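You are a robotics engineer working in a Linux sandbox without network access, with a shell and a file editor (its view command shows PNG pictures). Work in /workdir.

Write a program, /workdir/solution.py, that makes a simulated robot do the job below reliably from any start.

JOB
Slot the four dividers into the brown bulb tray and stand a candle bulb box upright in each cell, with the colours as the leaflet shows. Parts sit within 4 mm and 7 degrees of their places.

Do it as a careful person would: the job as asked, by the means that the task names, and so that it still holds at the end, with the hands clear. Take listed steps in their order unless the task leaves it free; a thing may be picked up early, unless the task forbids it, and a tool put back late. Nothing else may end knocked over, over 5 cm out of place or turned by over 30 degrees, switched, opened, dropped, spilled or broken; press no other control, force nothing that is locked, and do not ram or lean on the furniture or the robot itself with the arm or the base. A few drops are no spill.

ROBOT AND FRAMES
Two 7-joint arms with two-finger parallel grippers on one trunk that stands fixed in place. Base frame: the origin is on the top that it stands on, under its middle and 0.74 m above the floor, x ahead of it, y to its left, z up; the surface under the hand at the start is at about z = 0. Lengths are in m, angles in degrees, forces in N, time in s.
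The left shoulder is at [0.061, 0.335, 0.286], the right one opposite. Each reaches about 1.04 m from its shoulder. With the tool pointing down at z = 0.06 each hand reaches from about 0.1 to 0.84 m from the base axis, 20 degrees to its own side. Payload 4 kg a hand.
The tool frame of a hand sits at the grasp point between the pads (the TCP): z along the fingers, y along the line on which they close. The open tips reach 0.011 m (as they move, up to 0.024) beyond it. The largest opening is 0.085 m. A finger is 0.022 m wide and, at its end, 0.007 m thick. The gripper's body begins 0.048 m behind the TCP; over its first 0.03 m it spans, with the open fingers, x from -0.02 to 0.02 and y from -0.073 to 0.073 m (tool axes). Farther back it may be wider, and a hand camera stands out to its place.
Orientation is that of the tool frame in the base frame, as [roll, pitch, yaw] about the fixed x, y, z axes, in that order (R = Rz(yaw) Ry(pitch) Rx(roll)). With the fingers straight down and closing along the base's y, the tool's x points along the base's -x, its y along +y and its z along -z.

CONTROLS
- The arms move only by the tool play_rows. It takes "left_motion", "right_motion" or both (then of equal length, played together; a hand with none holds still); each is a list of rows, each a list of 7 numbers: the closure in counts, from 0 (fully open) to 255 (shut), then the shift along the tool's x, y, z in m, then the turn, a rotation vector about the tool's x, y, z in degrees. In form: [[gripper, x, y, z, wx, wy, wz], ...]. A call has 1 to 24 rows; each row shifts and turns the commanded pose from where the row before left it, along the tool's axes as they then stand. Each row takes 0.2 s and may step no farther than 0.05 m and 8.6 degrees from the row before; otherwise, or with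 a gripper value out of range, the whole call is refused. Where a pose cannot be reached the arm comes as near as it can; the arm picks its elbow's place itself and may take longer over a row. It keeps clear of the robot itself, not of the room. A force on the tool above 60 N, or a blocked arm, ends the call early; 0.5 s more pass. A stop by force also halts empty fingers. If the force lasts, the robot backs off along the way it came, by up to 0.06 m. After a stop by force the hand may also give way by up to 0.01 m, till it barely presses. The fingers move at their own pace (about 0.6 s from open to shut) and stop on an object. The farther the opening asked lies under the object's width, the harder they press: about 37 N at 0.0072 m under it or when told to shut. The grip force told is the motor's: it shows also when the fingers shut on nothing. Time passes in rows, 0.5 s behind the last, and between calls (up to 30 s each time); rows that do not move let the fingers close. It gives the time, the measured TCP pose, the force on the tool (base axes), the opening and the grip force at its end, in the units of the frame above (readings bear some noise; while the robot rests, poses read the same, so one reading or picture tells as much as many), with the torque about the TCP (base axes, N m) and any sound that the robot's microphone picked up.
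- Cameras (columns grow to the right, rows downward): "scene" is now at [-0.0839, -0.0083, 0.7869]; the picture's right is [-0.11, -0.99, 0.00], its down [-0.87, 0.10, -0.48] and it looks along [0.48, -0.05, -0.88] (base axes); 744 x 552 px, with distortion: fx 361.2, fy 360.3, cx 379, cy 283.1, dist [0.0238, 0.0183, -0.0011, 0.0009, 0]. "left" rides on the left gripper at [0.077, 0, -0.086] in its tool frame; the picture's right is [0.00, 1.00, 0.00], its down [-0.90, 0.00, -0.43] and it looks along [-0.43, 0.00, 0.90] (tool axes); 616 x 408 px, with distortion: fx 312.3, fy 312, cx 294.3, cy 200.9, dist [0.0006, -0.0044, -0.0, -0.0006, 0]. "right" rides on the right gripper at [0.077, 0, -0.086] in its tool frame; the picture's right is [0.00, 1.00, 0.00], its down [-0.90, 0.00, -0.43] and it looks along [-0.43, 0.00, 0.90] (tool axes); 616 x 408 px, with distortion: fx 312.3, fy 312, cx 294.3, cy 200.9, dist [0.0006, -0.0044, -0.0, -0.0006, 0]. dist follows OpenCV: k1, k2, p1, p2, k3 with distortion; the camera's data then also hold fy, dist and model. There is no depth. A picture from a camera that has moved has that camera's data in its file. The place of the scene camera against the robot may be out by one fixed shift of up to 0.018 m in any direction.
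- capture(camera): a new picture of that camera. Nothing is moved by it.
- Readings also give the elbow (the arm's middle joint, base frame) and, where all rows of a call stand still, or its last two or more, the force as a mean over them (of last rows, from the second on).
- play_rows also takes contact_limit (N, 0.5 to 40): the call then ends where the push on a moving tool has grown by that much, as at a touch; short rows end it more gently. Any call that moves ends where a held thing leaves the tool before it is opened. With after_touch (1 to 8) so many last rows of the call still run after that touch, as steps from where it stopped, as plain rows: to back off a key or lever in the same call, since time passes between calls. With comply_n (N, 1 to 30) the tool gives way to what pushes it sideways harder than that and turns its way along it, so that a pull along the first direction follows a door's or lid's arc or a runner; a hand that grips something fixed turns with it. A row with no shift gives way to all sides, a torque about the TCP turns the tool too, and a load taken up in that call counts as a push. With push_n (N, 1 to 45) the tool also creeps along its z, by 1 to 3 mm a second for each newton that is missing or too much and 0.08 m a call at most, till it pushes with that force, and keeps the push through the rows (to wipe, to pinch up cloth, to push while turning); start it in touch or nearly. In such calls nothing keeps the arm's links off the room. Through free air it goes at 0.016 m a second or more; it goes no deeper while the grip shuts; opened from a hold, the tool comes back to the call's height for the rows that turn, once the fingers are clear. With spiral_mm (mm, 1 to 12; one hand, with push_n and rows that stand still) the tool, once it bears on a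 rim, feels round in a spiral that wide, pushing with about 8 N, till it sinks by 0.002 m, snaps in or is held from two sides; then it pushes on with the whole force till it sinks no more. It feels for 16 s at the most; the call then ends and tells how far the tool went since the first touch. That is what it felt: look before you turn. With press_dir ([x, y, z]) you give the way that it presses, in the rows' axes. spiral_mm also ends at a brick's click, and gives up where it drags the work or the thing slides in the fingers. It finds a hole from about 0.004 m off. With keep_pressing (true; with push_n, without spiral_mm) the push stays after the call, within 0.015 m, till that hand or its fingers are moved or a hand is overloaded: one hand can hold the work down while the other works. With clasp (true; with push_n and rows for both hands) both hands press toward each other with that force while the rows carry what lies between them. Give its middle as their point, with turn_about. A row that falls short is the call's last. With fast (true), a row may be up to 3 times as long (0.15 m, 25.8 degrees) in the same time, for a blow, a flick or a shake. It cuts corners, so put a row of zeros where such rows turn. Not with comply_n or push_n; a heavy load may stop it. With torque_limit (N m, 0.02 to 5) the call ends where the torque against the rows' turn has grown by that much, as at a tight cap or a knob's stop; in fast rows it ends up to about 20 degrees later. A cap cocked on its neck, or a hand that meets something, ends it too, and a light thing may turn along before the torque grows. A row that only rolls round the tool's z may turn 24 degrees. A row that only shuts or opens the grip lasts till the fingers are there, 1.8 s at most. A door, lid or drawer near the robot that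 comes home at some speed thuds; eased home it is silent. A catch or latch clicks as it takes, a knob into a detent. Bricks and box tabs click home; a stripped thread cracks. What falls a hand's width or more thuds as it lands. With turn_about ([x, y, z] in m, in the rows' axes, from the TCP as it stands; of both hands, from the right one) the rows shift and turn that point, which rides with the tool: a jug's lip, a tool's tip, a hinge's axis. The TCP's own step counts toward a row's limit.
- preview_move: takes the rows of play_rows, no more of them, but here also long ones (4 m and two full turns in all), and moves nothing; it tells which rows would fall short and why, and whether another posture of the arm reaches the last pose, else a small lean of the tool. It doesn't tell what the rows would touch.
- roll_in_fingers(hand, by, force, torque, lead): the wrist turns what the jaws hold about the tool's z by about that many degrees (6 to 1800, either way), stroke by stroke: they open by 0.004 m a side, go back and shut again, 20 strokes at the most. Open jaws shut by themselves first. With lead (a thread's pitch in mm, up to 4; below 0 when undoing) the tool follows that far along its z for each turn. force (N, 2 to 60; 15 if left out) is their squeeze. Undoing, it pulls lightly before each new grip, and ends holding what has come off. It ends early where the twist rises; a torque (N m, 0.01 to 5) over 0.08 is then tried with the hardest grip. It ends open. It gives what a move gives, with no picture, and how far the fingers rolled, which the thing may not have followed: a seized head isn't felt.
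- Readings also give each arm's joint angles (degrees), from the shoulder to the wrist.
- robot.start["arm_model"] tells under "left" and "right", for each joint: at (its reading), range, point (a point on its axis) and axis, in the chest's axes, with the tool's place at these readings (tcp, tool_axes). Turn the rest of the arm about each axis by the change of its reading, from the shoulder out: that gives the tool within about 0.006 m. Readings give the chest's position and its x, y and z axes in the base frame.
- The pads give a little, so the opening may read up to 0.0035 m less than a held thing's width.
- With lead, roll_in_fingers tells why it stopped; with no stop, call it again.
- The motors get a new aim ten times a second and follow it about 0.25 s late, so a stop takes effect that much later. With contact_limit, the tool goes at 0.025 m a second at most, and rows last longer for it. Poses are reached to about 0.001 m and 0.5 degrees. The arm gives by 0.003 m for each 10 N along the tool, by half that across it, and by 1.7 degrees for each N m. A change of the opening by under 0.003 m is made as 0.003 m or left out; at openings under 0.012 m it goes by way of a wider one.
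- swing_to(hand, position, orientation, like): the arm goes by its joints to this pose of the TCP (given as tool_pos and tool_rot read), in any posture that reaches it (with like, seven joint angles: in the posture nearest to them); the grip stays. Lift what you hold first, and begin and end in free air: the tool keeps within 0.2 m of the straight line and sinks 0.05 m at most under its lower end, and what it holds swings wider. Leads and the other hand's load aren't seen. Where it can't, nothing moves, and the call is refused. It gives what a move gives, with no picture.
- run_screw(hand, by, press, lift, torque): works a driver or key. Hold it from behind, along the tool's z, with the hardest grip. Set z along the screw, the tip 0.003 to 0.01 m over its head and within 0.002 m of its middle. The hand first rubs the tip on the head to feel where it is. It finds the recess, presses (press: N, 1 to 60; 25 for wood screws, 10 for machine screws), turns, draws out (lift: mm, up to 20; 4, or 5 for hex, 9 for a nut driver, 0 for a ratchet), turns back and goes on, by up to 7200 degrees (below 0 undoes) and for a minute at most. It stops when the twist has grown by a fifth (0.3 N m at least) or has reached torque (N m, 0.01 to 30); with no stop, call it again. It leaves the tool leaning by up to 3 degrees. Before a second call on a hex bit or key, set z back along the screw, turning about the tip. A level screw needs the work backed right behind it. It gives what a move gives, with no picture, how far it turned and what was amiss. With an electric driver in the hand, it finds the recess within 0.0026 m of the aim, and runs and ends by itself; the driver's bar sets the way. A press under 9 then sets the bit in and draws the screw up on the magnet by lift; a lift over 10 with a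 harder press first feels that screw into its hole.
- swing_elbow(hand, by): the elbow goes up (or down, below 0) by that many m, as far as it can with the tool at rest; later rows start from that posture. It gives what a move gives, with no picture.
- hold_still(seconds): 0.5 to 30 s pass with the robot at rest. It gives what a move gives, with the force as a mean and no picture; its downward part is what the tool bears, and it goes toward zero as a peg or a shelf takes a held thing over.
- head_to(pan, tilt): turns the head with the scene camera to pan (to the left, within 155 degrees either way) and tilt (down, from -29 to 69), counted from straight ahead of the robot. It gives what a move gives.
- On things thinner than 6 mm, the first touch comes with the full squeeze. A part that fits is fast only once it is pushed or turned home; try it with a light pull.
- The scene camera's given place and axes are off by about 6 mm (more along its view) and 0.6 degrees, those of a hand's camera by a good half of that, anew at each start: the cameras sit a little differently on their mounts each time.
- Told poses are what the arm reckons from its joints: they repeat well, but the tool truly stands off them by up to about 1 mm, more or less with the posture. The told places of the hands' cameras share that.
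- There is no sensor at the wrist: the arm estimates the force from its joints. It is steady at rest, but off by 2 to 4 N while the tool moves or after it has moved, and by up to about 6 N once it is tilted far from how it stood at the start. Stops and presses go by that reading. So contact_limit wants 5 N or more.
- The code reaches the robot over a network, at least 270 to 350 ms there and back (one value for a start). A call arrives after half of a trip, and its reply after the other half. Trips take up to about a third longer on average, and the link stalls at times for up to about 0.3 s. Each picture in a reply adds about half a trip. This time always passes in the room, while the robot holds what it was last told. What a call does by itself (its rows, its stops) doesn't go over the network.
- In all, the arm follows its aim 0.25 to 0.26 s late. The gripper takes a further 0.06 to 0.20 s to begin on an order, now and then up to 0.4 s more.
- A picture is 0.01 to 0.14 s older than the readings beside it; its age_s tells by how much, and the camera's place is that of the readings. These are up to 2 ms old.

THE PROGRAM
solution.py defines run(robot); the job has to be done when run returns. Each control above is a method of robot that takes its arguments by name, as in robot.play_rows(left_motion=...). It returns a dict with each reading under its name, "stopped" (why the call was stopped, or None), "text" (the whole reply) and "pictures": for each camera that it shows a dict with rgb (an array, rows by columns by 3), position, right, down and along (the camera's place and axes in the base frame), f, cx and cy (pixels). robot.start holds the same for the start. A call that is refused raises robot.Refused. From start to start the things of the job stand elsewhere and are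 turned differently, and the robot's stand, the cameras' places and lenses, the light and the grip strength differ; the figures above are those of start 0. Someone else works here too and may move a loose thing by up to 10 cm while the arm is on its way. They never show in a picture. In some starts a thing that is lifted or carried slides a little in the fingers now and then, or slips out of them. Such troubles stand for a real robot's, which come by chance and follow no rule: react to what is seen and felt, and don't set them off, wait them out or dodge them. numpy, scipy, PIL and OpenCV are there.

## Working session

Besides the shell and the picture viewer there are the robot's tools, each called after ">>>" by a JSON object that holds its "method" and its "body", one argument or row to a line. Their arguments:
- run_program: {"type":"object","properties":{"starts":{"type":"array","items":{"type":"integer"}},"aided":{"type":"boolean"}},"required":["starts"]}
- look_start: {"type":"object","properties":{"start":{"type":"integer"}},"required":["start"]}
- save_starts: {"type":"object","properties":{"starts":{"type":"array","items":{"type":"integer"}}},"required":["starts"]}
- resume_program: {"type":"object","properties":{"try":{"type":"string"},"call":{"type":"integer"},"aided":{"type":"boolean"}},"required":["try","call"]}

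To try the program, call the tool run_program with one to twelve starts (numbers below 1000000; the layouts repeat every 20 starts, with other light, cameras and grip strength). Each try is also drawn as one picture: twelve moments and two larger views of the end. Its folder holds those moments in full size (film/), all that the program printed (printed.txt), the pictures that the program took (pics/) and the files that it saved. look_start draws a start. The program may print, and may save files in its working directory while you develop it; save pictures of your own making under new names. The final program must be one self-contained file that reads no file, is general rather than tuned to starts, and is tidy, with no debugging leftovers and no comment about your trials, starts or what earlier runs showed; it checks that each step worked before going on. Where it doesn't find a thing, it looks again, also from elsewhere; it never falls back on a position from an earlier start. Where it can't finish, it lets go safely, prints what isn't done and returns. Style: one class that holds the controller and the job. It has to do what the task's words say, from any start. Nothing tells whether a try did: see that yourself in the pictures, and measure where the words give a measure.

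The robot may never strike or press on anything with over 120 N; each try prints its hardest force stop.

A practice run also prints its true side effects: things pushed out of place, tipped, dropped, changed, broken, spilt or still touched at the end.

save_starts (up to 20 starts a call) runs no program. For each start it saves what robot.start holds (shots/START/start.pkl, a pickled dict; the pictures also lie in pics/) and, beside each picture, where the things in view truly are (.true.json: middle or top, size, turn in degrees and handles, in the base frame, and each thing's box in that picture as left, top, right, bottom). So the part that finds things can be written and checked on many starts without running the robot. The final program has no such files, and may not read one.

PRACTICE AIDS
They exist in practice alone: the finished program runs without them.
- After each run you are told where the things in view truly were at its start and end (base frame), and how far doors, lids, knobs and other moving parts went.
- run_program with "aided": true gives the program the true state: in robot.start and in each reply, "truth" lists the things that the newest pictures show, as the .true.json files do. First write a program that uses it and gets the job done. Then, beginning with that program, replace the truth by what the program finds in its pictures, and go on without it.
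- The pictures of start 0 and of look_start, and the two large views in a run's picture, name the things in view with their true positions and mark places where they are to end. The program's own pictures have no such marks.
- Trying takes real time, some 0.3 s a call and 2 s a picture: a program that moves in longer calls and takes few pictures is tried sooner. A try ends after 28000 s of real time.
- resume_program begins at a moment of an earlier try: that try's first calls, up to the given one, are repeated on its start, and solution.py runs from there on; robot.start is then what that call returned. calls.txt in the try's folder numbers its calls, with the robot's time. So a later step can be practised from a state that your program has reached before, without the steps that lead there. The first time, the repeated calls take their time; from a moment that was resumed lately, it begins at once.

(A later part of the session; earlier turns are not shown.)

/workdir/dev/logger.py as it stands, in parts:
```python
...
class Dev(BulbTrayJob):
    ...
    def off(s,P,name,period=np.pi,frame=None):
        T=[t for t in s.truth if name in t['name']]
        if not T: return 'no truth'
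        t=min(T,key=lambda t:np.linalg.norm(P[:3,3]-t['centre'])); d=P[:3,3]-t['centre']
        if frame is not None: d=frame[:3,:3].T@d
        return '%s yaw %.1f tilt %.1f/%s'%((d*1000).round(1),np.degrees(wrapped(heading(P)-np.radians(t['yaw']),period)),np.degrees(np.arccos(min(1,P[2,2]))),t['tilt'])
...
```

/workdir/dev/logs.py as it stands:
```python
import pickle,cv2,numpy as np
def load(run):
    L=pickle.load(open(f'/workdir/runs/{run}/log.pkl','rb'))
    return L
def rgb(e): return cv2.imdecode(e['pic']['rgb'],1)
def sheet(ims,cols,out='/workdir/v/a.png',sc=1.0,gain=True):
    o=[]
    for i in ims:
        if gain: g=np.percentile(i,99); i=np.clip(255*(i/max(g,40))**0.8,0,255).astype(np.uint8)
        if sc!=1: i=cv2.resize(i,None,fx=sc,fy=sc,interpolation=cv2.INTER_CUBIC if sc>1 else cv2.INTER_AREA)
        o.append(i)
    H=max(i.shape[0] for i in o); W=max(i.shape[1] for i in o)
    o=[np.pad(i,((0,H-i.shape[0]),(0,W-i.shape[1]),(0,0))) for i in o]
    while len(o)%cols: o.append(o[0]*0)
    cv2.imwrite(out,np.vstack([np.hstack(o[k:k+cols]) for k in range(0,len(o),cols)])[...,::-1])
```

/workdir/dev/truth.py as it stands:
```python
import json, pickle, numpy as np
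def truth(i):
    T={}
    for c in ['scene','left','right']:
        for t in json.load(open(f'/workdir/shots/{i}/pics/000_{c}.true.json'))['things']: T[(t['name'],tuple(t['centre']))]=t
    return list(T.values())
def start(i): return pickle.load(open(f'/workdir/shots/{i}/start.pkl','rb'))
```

>>> {"method": "run_program", "body": {
  "starts": [43,42],
  "aided": true
}}

```text
start 43: the program ran to its end; ended at 1303 s after 534 calls; force stops 0; side effects: none; picture: runs/018_start43/film.png
truly, at the start (base frame, m): long divider middle [0.353, 0.133, 0.039], turned -74.0 degrees; short divider middle [0.238, 0.101, 0.039], turned -74.0 degrees; short divider middle [0.276, 0.112, 0.039], turned -74.0 degrees; short divider middle [0.315, 0.122, 0.039], turned -74.0 degrees; green candle bulb box middle [0.262, -0.434, 0.05], turned -112.0 degrees; blue candle bulb box middle [0.498, -0.466, 0.05], turned -145.0 degrees; blue candle bulb box middle [0.244, -0.506, 0.05], turned -96.0 degrees; orange candle bulb box middle [0.38, -0.438, 0.05], turned -129.0 degrees; orange candle bulb box middle [0.372, -0.352, 0.05], turned -54.0 degrees; blue candle bulb box middle [0.391, -0.569, 0.05], turned 0.0 degrees; blue candle bulb box middle [0.229, -0.236, 0.05], turned 105.0 degrees; green candle bulb box middle [0.448, -0.381, 0.05], turned 176.0 degrees; bulb tray leaflet middle [0.579, -0.037, 0.133], turned -91.0 degrees; brown bulb tray middle [0.34, -0.105, 0.04], turned -90.0 degrees; divider rack middle [0.295, 0.117, 0.013], turned -74.0 degrees
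truly, at the end (base frame, m): long divider middle [0.339, -0.105, 0.042], turned -90.0 degrees; short divider middle [0.339, -0.105, 0.042], turned 0.0 degrees; short divider middle [0.339, -0.061, 0.042], turned 0.0 degrees; short divider middle [0.339, -0.148, 0.042], turned 0.0 degrees; green candle bulb box middle [0.262, -0.434, 0.05], turned -112.0 degrees; blue candle bulb box middle [0.498, -0.466, 0.05], turned -145.0 degrees; blue candle bulb box middle [0.244, -0.506, 0.05], turned -96.0 degrees; orange candle bulb box middle [0.38, -0.438, 0.05], turned -129.0 degrees; orange candle bulb box middle [0.372, -0.352, 0.05], turned -54.0 degrees; blue candle bulb box middle [0.391, -0.569, 0.05], turned 0.0 degrees; blue candle bulb box middle [0.229, -0.236, 0.05], turned 105.0 degrees; green candle bulb box middle [0.448, -0.381, 0.05], turned 176.0 degrees; blue tape roll middle [0.262, 0.385, 0.024], turned -90.0 degrees; black thumb nut middle [0.357, 0.381, 0.008], turned -90.0 degrees; black thumb nut middle [0.357, 0.448, 0.008], turned -90.0 degrees; tape hub middle [0.258, 0.505, 0.02], turned -90.0 degrees
Trying again: DROPPED
Trying again: the long part slipped out of the fingers
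Trying again: DROPPED
Trying again: the short part slipped out of the fingers
Trying again: DROPPED
Trying again: the short divider is no longer where it was
Trying again: the short divider is no longer where it was
Trying again: the short divider is no longer where it was
Trying again: DROPPED
Trying again: the short divider is no longer where it was
Trying again: the short divider is no longer where it was
Done: the dividers and the boxes are in the tray.
cpu 77 pictures 160 clock 1302.0

start 42: the program ran to its end; ended at 945 s after 392 calls; force stops 0; side effects: none; picture: runs/018_start42/film.png
truly, at the start (base frame, m): long divider middle [0.313, 0.149, 0.039], turned -75.0 degrees; short divider middle [0.197, 0.118, 0.039], turned -75.0 degrees; short divider middle [0.236, 0.128, 0.039], turned -75.0 degrees; short divider middle [0.274, 0.139, 0.039], turned -75.0 degrees; green candle bulb box middle [0.315, -0.373, 0.05], turned -21.0 degrees; blue candle bulb box middle [0.086, -0.216, 0.05], turned -22.0 degrees; blue candle bulb box middle [0.277, -0.273, 0.05], turned 77.0 degrees; orange candle bulb box middle [0.503, -0.342, 0.05], turned 168.0 degrees; orange candle bulb box middle [0.142, -0.41, 0.05], turned -165.0 degrees; blue candle bulb box middle [0.343, -0.306, 0.05], turned 167.0 degrees; blue candle bulb box middle [0.441, -0.55, 0.05], turned -14.0 degrees; green candle bulb box middle [0.154, -0.161, 0.05], turned -109.0 degrees; bulb tray leaflet middle [0.511, -0.028, 0.133], turned -95.0 degrees; brown bulb tray middle [0.29, -0.105, 0.04], turned -90.0 degrees; divider rack middle [0.255, 0.133, 0.013], turned -75.0 degrees; grip shell middle [0.415, 0.374, 0.009], turned 0.0 degrees
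truly, at the end (base frame, m): long divider middle [0.29, -0.107, 0.042], turned -90.0 degrees; short divider middle [0.29, -0.15, 0.042], turned 0.0 degrees; short divider middle [0.29, -0.106, 0.042], turned 0.0 degrees; short divider middle [0.29, -0.063, 0.042], turned 177.0 degrees; green candle bulb box middle [0.315, -0.373, 0.05], turned -21.0 degrees; blue candle bulb box middle [0.086, -0.216, 0.05], turned -22.0 degrees; blue candle bulb box middle [0.277, -0.273, 0.05], turned 77.0 degrees; orange candle bulb box middle [0.503, -0.342, 0.05], turned 168.0 degrees; orange candle bulb box middle [0.142, -0.41, 0.05], turned -165.0 degrees; blue candle bulb box middle [0.343, -0.306, 0.05], turned 167.0 degrees; blue candle bulb box middle [0.441, -0.55, 0.05], turned -14.0 degrees; green candle bulb box middle [0.154, -0.161, 0.05], turned -109.0 degrees; black thumb nut middle [0.307, 0.381, 0.008], turned -90.0 degrees; blue tape roll middle [0.212, 0.385, 0.024], turned -90.0 degrees; black thumb nut middle [0.307, 0.448, 0.008], turned -90.0 degrees; grip shell middle [0.415, 0.374, 0.009], turned 0.0 degrees
Trying again: DROPPED
Trying again: DROPPED
Trying again: DROPPED
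Trying again: DROPPED
Trying again: the short part slipped out of the fingers
Trying again: the fingers did not close on the fallen divider
Trying again: a part in the tray is missing (left divider)
Trying again: no short divider can be taken
Stopped: no short divider can be taken. Not done: left divider, box 1 of the back row, box 2 of the back row, box 3 of the back ro
cpu 52 pictures 109 clock 944.8
```

```bash
cd /workdir; for n in 43; do tail -n +4 runs/018_start$n/say.txt | grep -v " rack \[\|tray \[" | cut -c1-150 ; echo; done
```

```text
 156.7  pick left long [0.35 0.13] lean 0 gap 0.013 [ 0.5 -0.1  0. ] yaw -0.8 tilt 0.0/0 F 37.4 # 19
 161.5 NOTE drop long []
>>> Trying again: DROPPED
 183.2   fallen search 2 []
 204.6 SLIPPED stopped in row 5 (left hand): the held t [0.3489, 0.1309, 0.1836] from [0.35 0.13 0.06]
 206.3  pick left long [0.35 0.13] lean 0 gap 0.009 [ 1.3  0.1 -0. ] yaw -0.2 tilt 0.0/0 F 33.7 # 27
>>> Trying again: the long part slipped out of the fingers
 228.9   fallen search 2 []
 253.7  pick left long [0.35 0.13] lean 0 gap 0.009 [ 1.4 -0.2 -0. ] yaw -0.7 tilt 0.0/0 F 36.9 # 34
 281.4    check long divider [-0.8 -1. ] [-0.4 -1.1  0. ] yaw -0.3 tilt 0.0/1
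 299.7  pick left short [0.32 0.12] lean 0 gap 0.013 [ 1.2 -0.2 -0.2] yaw -0.6 tilt 0.0/0 F 37.3 # 39
 304.3 NOTE drop short []
>>> Trying again: DROPPED
 320.5    check long divider [-0.5 -0.6] [-0.4 -1.1  0. ] yaw -0.3 tilt 0.0/1
 345.2   fallen search 2 []
 364.2 SLIPPED stopped in row 5 (left hand): the held t [0.2376, 0.1006, 0.1663] from [0.24 0.1  0.04]
 366.0  pick left short [0.24 0.1 ] lean 0 gap 0.013 [ 0.5  0.2 -0. ] yaw -0.6 tilt 0.0/0 F 34.0 # 49
>>> Trying again: the short part slipped out of the fingers
 384.4    check long divider [-0.7 -0.9] [-0.4 -1.1  0. ] yaw -0.3 tilt 0.0/1
 408.7   fallen search 2 []
 429.3  pick left short [0.24 0.1 ] lean 0 gap 0.014 [ 0.5 -0.6  0. ] yaw -0.6 tilt 0.0/1 F 37.3 # 58
 460.6  pick left short [0.31 0.12] lean 0 gap 0.009 [-1.1 -0.5  0. ] yaw 0.1 tilt 0.0/0 F 36.7 # 61
 461.9 HEARD ['heard: thud']
 465.0 NOTE drop short [([-0.0, -0.022, 0.039], 7), ([-0.001, 0.0, 0.044], 49)]
>>> Trying again: DROPPED
 476.9    check long divider [-0.8 -1.2] [-0.3 -0.7  0. ] yaw -0.2 tilt 0.0/0
 501.1   fallen search 2 [('short', 0.63, '[-0.  -0.3 -0.4] yaw -0.7 tilt 49.3/49')]
 509.6    locate [-0.3  0.8 -0.2] yaw -0.8 tilt 50.2/49 # 70
 513.3    locate [-0.1  0.3 -0.1] yaw -0.5 tilt 50.3/49 # 71
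 522.1    pinch 0.0820 0.0822 20.8 tip z 0.0366
 524.5  pick left short [0.3  0.12] lean 90 gap 0.014 [ 0.1 -0.1 -0.3] yaw -0.5 tilt 50.3/49 F 20.6 # 71
 527.3    locate [-0.3 -0.8  0.2] yaw -0.1 tilt 43.7/44 # 72
 540.6  pick right short [0.35 0.17] lean 0 gap 0.024 [-0.3  0.5 -0.2] yaw -0.2 tilt 43.7/44 F 0.1 # 74
>>> Trying again: the short divider is no longer where it was
 557.6    lowered to 7.4
 571.7    check long divider [ 0.5 -0.4] [-0.3 -0.7  0. ] yaw -0.2 tilt 0.0/0
 605.6  pick left short [0.27 0.11] lean 0 gap 0.018 [0.8 3.  0.1] yaw -0.7 tilt 0.0/6 F 37.3 # 81
 650.1   fallen search 2 [('short', 0.59, '[-0.6 -1.2 -0.1] yaw 0.2 tilt 88.5/90')]
 656.9    locate [-0.6  0.1  0.5] yaw 0.1 tilt 89.8/90 # 88
 660.7    locate [-0.2  0.5  0.1] yaw 0.1 tilt 90.3/90 # 89
 667.4    stop stopped in row 12 (left hand): the force on the tool changed by as much as was asked; the  [ 0.18 -0.06  0.01] [-0.9, 2.2, -0.4]
 670.0    pinch 0.0820 0.0822 19.7 tip z -0.0007
 672.4  pick left short [ 0.18 -0.06] lean 90 gap 0.004 [-0.1 -0.2 -0.5] yaw 0.1 tilt 90.3/90 F 20.3 # 89
 678.5    locate [-0.1  0.1  0.1] yaw 0.3 tilt 44.5/45 # 90
 691.3  pick right short [0.35 0.17] lean 0 gap 0.028 [-0.1 -0.6 -0.1] yaw -0.1 tilt 44.5/44 F 0.0 # 92
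>>> Trying again: the short divider is no longer where it was
 731.5    check long divider [-0.1 -0.1] [ 0.3 -0.7  0. ] yaw 89.9 tilt 0.0/0
 757.5   fallen search 2 [('short', 0.57, '[-1.1 -0.4 -1.2] yaw 0.1 tilt 88.5/90')]
 762.8    locate [ 0.9  0.5 -0.2] yaw 0.1 tilt 90.0/90 # 100
 766.4    locate [ 0.8  0.6 -0.2] yaw 0.0 tilt 90.3/90 # 101
 773.5    stop stopped in row 14 (left hand): the force on the tool changed by as much as was asked; the  [ 0.16 -0.02  0.01] [0.4, 1.1, -0.7]
 776.1    pinch 0.0820 0.0822 19.6 tip z -0.0006
 778.4  pick left short [ 0.16 -0.02] lean 90 gap 0.003 [ 0.2  0.8 -0.6] yaw 0.0 tilt 90.3/90 F 19.1 # 101
 784.4    locate [-0.   0.3 -0.6] yaw 0.3 tilt 44.3/45 # 102
 797.2  pick right short [0.35 0.17] lean 0 gap 0.028 [-0.1 -1.2  0.6] yaw -0.3 tilt 44.3/45 F 0.1 # 104
>>> Trying again: the short divider is no longer where it was
 810.9 SLIPPED stopped in row 5 (left hand): the held t [0.1808, -0.04, 0.0255] from [ 0.16 -0.02  0.  ]
 836.4    check long divider [-0.7 -0.2] [ 0.3 -0.7  0. ] yaw 89.9 tilt 0.0/0
 879.8   fallen search 2 [('short', 0.64, '[-0.4 -0.4  0.1] yaw -0.5 tilt 90.0/90')]
 884.7    locate [-0.   0.4 -0.2] yaw -0.4 tilt 90.3/90 # 113
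 888.4    locate [ 0.1  0.5 -0. ] yaw -0.4 tilt 90.3/90 # 114
 894.9    stop stopped in row 11 (left hand): the force on the tool changed by as much as was asked; the  [ 0.18 -0.03  0.01] [0.5, 0.7, -0.5]
 897.6    pinch 0.0820 0.0822 19.9 tip z -0.0005
 899.9  pick left short [ 0.18 -0.03] lean 90 gap 0.005 [ 0.   0.1 -0.5] yaw -0.4 tilt 90.3/90 F 20.4 # 114
 905.9    locate [ 0.1  0.9 -0.2] yaw 0.0 tilt 44.1/44 # 115
 925.4  pick right short [0.35 0.17] lean 0 gap 0.028 [ 0.1 -1.4  0.2] yaw -0.2 tilt 44.1/44 F 37.1 # 117
 927.0 HEARD ['heard: thud, thud']
 930.4 NOTE drop short [([-0.1, 0.093, 0.002], 90)]
>>> Trying again: DROPPED
 955.1    check long divider [-0.1  0. ] [ 0.3 -0.7  0. ] yaw 89.9 tilt 0.0/0
 981.2   fallen search 2 [('short', 0.7, '[ 1.2 -0.9  1.7] yaw -0.5 tilt 88.8/90')]
 988.0    locate [0.3 1.1 0.1] yaw -0.5 tilt 89.9/90 # 126
 991.7    locate [0.3 0.7 0.3] yaw -0.5 tilt 90.3/90 # 127
 998.6    stop stopped in row 13 (left hand): the force on the tool changed by as much as was asked; the  [0.35 0.24 0.01] [0.3, 0.0, -2.3]
1001.4    pinch 0.0820 0.0822 19.8 tip z -0.0007
1003.8  pick left short [0.35 0.24] lean 90 gap 0.006 [-0.3  0.3 -0.7] yaw -0.5 tilt 90.3/90 F 19.7 # 127
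1008.1    locate [ 0.4 -0.1  0. ] yaw -0.0 tilt 44.4/45 # 128
1019.8  pick right short [0.35 0.17] lean 0 gap 0.028 [ 0.4 -0.2 -0. ] yaw -0.3 tilt 44.4/45 F 0.1 # 130
>>> Trying again: the short divider is no longer where it was
1062.0    check long divider [-0.4 -0.7] [ 0.3 -0.7  0. ] yaw 89.9 tilt 0.0/0
1088.2   fallen search 2 [('short', 0.66, '[-0.7  0.   0.3] yaw 0.2 tilt 90.1/90')]
1091.6    locate [-0.2  0.4  0.2] yaw 0.2 tilt 90.3/90 # 138
1095.4    locate [-0.1  0.4  0.3] yaw 0.3 tilt 90.2/90 # 139
1102.2    stop stopped in row 13 (left hand): the force on the tool changed by as much as was asked; the  [ 0.16 -0.02  0.01] [-1.4, 0.9, -1.5]
1104.7    pinch 0.0820 0.0822 20.1 tip z -0.0005
1107.2  pick left short [ 0.16 -0.02] lean 90 gap 0.005 [-0.3 -0.1 -0.4] yaw 0.3 tilt 90.2/90 F 19.2 # 139
1113.3    locate [-0.9  0.4  0.1] yaw 0.1 tilt 44.7/45 # 140
1123.8  pick right short [0.35 0.17] lean 0 gap 0.028 [-0.9 -0.7 -0.1] yaw -0.5 tilt 44.7/45 F 0.1 # 142
>>> Trying again: the short divider is no longer where it was
1166.1    check long divider [-0.8 -0.8] [ 0.3 -0.7  0. ] yaw 89.9 tilt 0.0/0
1210.7   fallen search 2 [('short', 0.63, '[-0.7 -0.7 -0.5] yaw -0.0 tilt 90.0/90')]
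1214.0    locate [0.3 0.5 0.3] yaw -0.1 tilt 90.4/90 # 151
1217.7    locate [0.3 0.2 0.1] yaw -0.1 tilt 90.1/90 # 152
1224.5    stop stopped in row 13 (left hand): the force on the tool changed by as much as was asked; the  [ 0.18 -0.04  0.01] [-0.6, 2.2, -0.5]
1227.1    pinch 0.0820 0.0822 19.7 tip z -0.0006
1229.5  pick left short [ 0.18 -0.04] lean 90 gap 0.005 [-0.1  0.3 -0.2] yaw -0.1 tilt 90.1/90 F 20.1 # 152
1235.4    locate [ 0.3 -0.1  0.3] yaw 0.2 tilt 44.5/45 # 153
1253.9  pick right short [0.35 0.17] lean 0 gap 0.028 [ 0.2 -0.6 -0.3] yaw -0.1 tilt 44.5/45 F 37.2 # 155
1294.4    check middle divider [0.3 0.2] [ 0.7 -0.4  0. ] yaw 89.7 tilt 0.0/0
1294.4    check left divider [ 0.1 -0.1] [ 1.  -0.4  0. ] yaw -0.3 tilt 0.0/0
1294.4    check right divider [0.1 0.7] [ 0.5 -1.4  0. ] yaw -0.3 tilt 0.0/3
>>> Done: the dividers and the boxes are in the tray.
>>> cpu 77 pictures 160 clock 1302.0
```

```bash
cd /workdir; tail -n +4 runs/018_start42/say.txt | grep -v " rack \[\|check long" | cut -c1-150 ; cat > dev/t7.py <<'E'
exec(open('/workdir/dev/off.py').read())
r='018_start43'; L=logs.load(r)
logs.sheet([logs.rgb(L[k]) for k in (72,73,74,92,117,130)],3,sc=0.9)
E
python3 dev/t7.py
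```

```text
 148.5  pick left long [0.31 0.15] lean 0 gap 0.013 [0.3 0.  0. ] yaw -0.4 tilt 0.0/0 F 31.4 # 19
 153.0 NOTE drop long []
>>> Trying again: DROPPED
 187.5  pick left long [0.32 0.15] lean 0 gap 0.017 [ 0.5  0.2 -0. ] yaw 0.0 tilt 0.0/0 F 30.8 # 25
 189.9    tray [ 0.2 -0.2 -0. ] yaw -0.1 tilt 0.0/0  card [ 0.4 -0.1  0.4] yaw 0.0 tilt 0.1/0
 234.0  pick left short [0.24 0.13] lean 0 gap 0.013 [ 0.4 -1.3  0. ] yaw -0.1 tilt 0.0/0 F 31.5 # 30
 238.6 NOTE drop short []
>>> Trying again: DROPPED
 289.5  pick left short [0.24 0.13] lean 0 gap 0.009 [ 1.  -0.2  0. ] yaw -0.2 tilt 0.0/1 F 31.2 # 38
 295.1    tray [-0.2 -0.3 -0. ] yaw -0.1 tilt 0.0/0  card [ 0.7 -0.4 -0.4] yaw -0.1 tilt 0.1/0
 320.9  pick left short [0.27 0.14] lean 0 gap 0.020 [-0.2  0.7  0. ] yaw -0.3 tilt 0.0/0 F 30.9 # 41
 325.6 NOTE drop short [([-0.0, 0.049, 0.028], 90)]
>>> Trying again: DROPPED
 378.9   fallen search 2 [('short', 0.69, '[ 0.2 -0.1  1.8] yaw -0.4 tilt 91.1/90')]
 395.6    locate [-0.3  1.5 -0.2] yaw -0.5 tilt 90.9/90 # 50
 399.2    locate [-0.2  0.9 -0.1] yaw -0.4 tilt 91.0/90 # 51
 406.0    stop stopped in row 13 (left hand): the force on the tool changed by as much as was asked; the  [0.3  0.15 0.04] [-2.0, 2.5, 3.2]
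 408.6    pinch 0.0820 0.0821 17.6 tip z 0.0254
 411.0  pick left short [0.3  0.15] lean 90 gap 0.006 [ 0.1 -0.2 -0.9] yaw -0.4 tilt 91.0/90 F 21.0 # 51
 422.2    locate [ 0.5  1.2 -0.6] yaw 0.5 tilt 44.3/44 # 52
 441.8  pick right short [0.35 0.17] lean 0 gap 0.028 [ 0.5 -1.9  0.6] yaw 0.2 tilt 44.3/44 F 31.4 # 54
 448.6    tray [-0.6 -0.1 -0. ] yaw -0.2 tilt 0.0/0  card [-1.3  0.8 -0.1] yaw -0.2 tilt 0.3/0
 494.5  pick left short [0.2  0.12] lean 0 gap 0.020 [-0.9 -0.3  0. ] yaw -0.1 tilt 0.0/0 F 31.1 # 60
 498.9 NOTE drop short []
>>> Trying again: DROPPED
 548.6 SLIPPED stopped in row 6 (left hand): the held t [0.2046, 0.1145, 0.2066] from [0.2  0.12 0.06]
 550.6  pick left short [0.2  0.11] lean 0 gap 0.036 [ 0.6 -0.6  0. ] yaw -0.0 tilt 0.0/1 F 28.7 # 68
>>> Trying again: the short part slipped out of the fingers
 596.9   fallen search 2 [('short', 0.71, '[ 0.2 -0.   0.7] yaw -0.4 tilt 93.4/90')]
 603.0    locate [-0.4  0.8 -0.8] yaw -0.3 tilt 91.8/90 # 76
 606.6    locate [-0.3  1.1 -0.5] yaw -0.2 tilt 92.2/90 # 77
 613.0    stop stopped in row 12 (left hand): the force on the tool changed by as much as was asked; the  [0.15 0.09 0.01] [-1.3, 0.9, 4.7]
 620.2    stop stopped in row 7 (left hand): the force on the tool changed by as much as was asked; the c [0.15 0.09 0.01] [0.5, 0.2, 4.2]
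 629.2    stop stopped in row 10 (left hand): the force on the tool changed by as much as was asked; the  [0.15 0.09 0.01] [0.3, 1.4, 3.3]
 635.5    pinch 0.0820 0.0844 0.2 tip z 0.0053
 637.1  pick left short [0.15 0.09] lean 90 gap 0.004 [ 0.5 -0.3 -1.1] yaw -0.2 tilt 92.2/90 F 0.2 # 77
>>> Trying again: the fingers did not close on the fallen divider
 692.9   fallen search 2 [('short', 0.67, '[0.7 0.2 0.8] yaw 0.2 tilt 90.4/90')]
 697.6    locate [-0.9  0.7 -0.7] yaw 0.2 tilt 91.1/90 # 85
 701.2    locate [-0.5  0.8 -0.7] yaw 0.2 tilt 91.0/90 # 86
 707.6    stop stopped in row 12 (left hand): the force on the tool changed by as much as was asked; the  [0.15 0.09 0.01] [0.2, -0.9, 4.4]
 710.1    pinch 0.0820 0.0821 17.4 tip z -0.0007
 712.6  pick left short [0.15 0.09] lean 90 gap 0.006 [ 0.7 -0.5 -0.8] yaw 0.2 tilt 91.0/90 F 16.8 # 86
 718.1    locate [-0.2  1.5 -0.5] yaw -0.1 tilt 44.3/44 # 87
 739.0  pick right short [0.35 0.17] lean 0 gap 0.028 [-0.3 -3.1  0.5] yaw -0.5 tilt 44.3/44 F 31.4 # 89
 745.9    tray [ 0.3  1.1 -0. ] yaw -0.2 tilt 0.0/0  card [-1.2  1.  -0.1] yaw -0.5 tilt 0.1/0
 780.0    check middle divider [0.4 0.6] [ 0.3  2.1 -0. ] yaw 89.8 tilt 0.0/0
 780.0    check left divider [17.8 16.6] [ 0.5  3.1 -0. ] yaw -0.2 tilt 0.0/0
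 780.0    check right divider [0.1 0.6] [ 0.2  2.1 -0. ] yaw -0.2 tilt 0.0/0
 780.0    STRAIGHTEN left divider
 791.8    stop stopped in row 4 (left hand): the force on the tool changed by as much as was asked; the c [ 0.27 -0.06  0.1 ] [0.3, 1.9, 2.2]
 816.7    check middle divider [1.6 1.7] [ 0.3  2.1 -0. ] yaw -0.2 tilt 0.0/0
 816.7    check left divider [15.  17.3] [ 0.5  3.1 -0. ] yaw -0.2 tilt 0.0/1
 816.7    check right divider [1.4 1.7] [ 0.2  2.1 -0. ] yaw -0.2 tilt 0.0/0
 816.7    STRAIGHTEN left divider
 826.8    stop stopped in row 4 (left hand): the force on the tool changed by as much as was asked; the c [ 0.32 -0.06  0.1 ] [2.3, -0.5, 4.1]
 851.5    check middle divider [0.3 0.5] [ 0.3  2.1 -0. ] yaw -0.2 tilt 0.0/0
 851.5    check left divider None [ 0.5  3.1 -0. ] yaw 2.8 tilt 0.0/3
 851.5    check right divider [0.3 0.6] [ 0.2  2.1 -0. ] yaw -0.2 tilt 0.0/0
>>> Trying again: a part in the tray is missing (left divider)
>>> Trying again: no short divider can be taken
>>> Stopped: no short divider can be taken. Not done: left divider, box 1 of the back row, box 2 of the back row, box 3 of the back row, box 4 of the 
>>> cpu 52 pictures 109 clock 944.8
```

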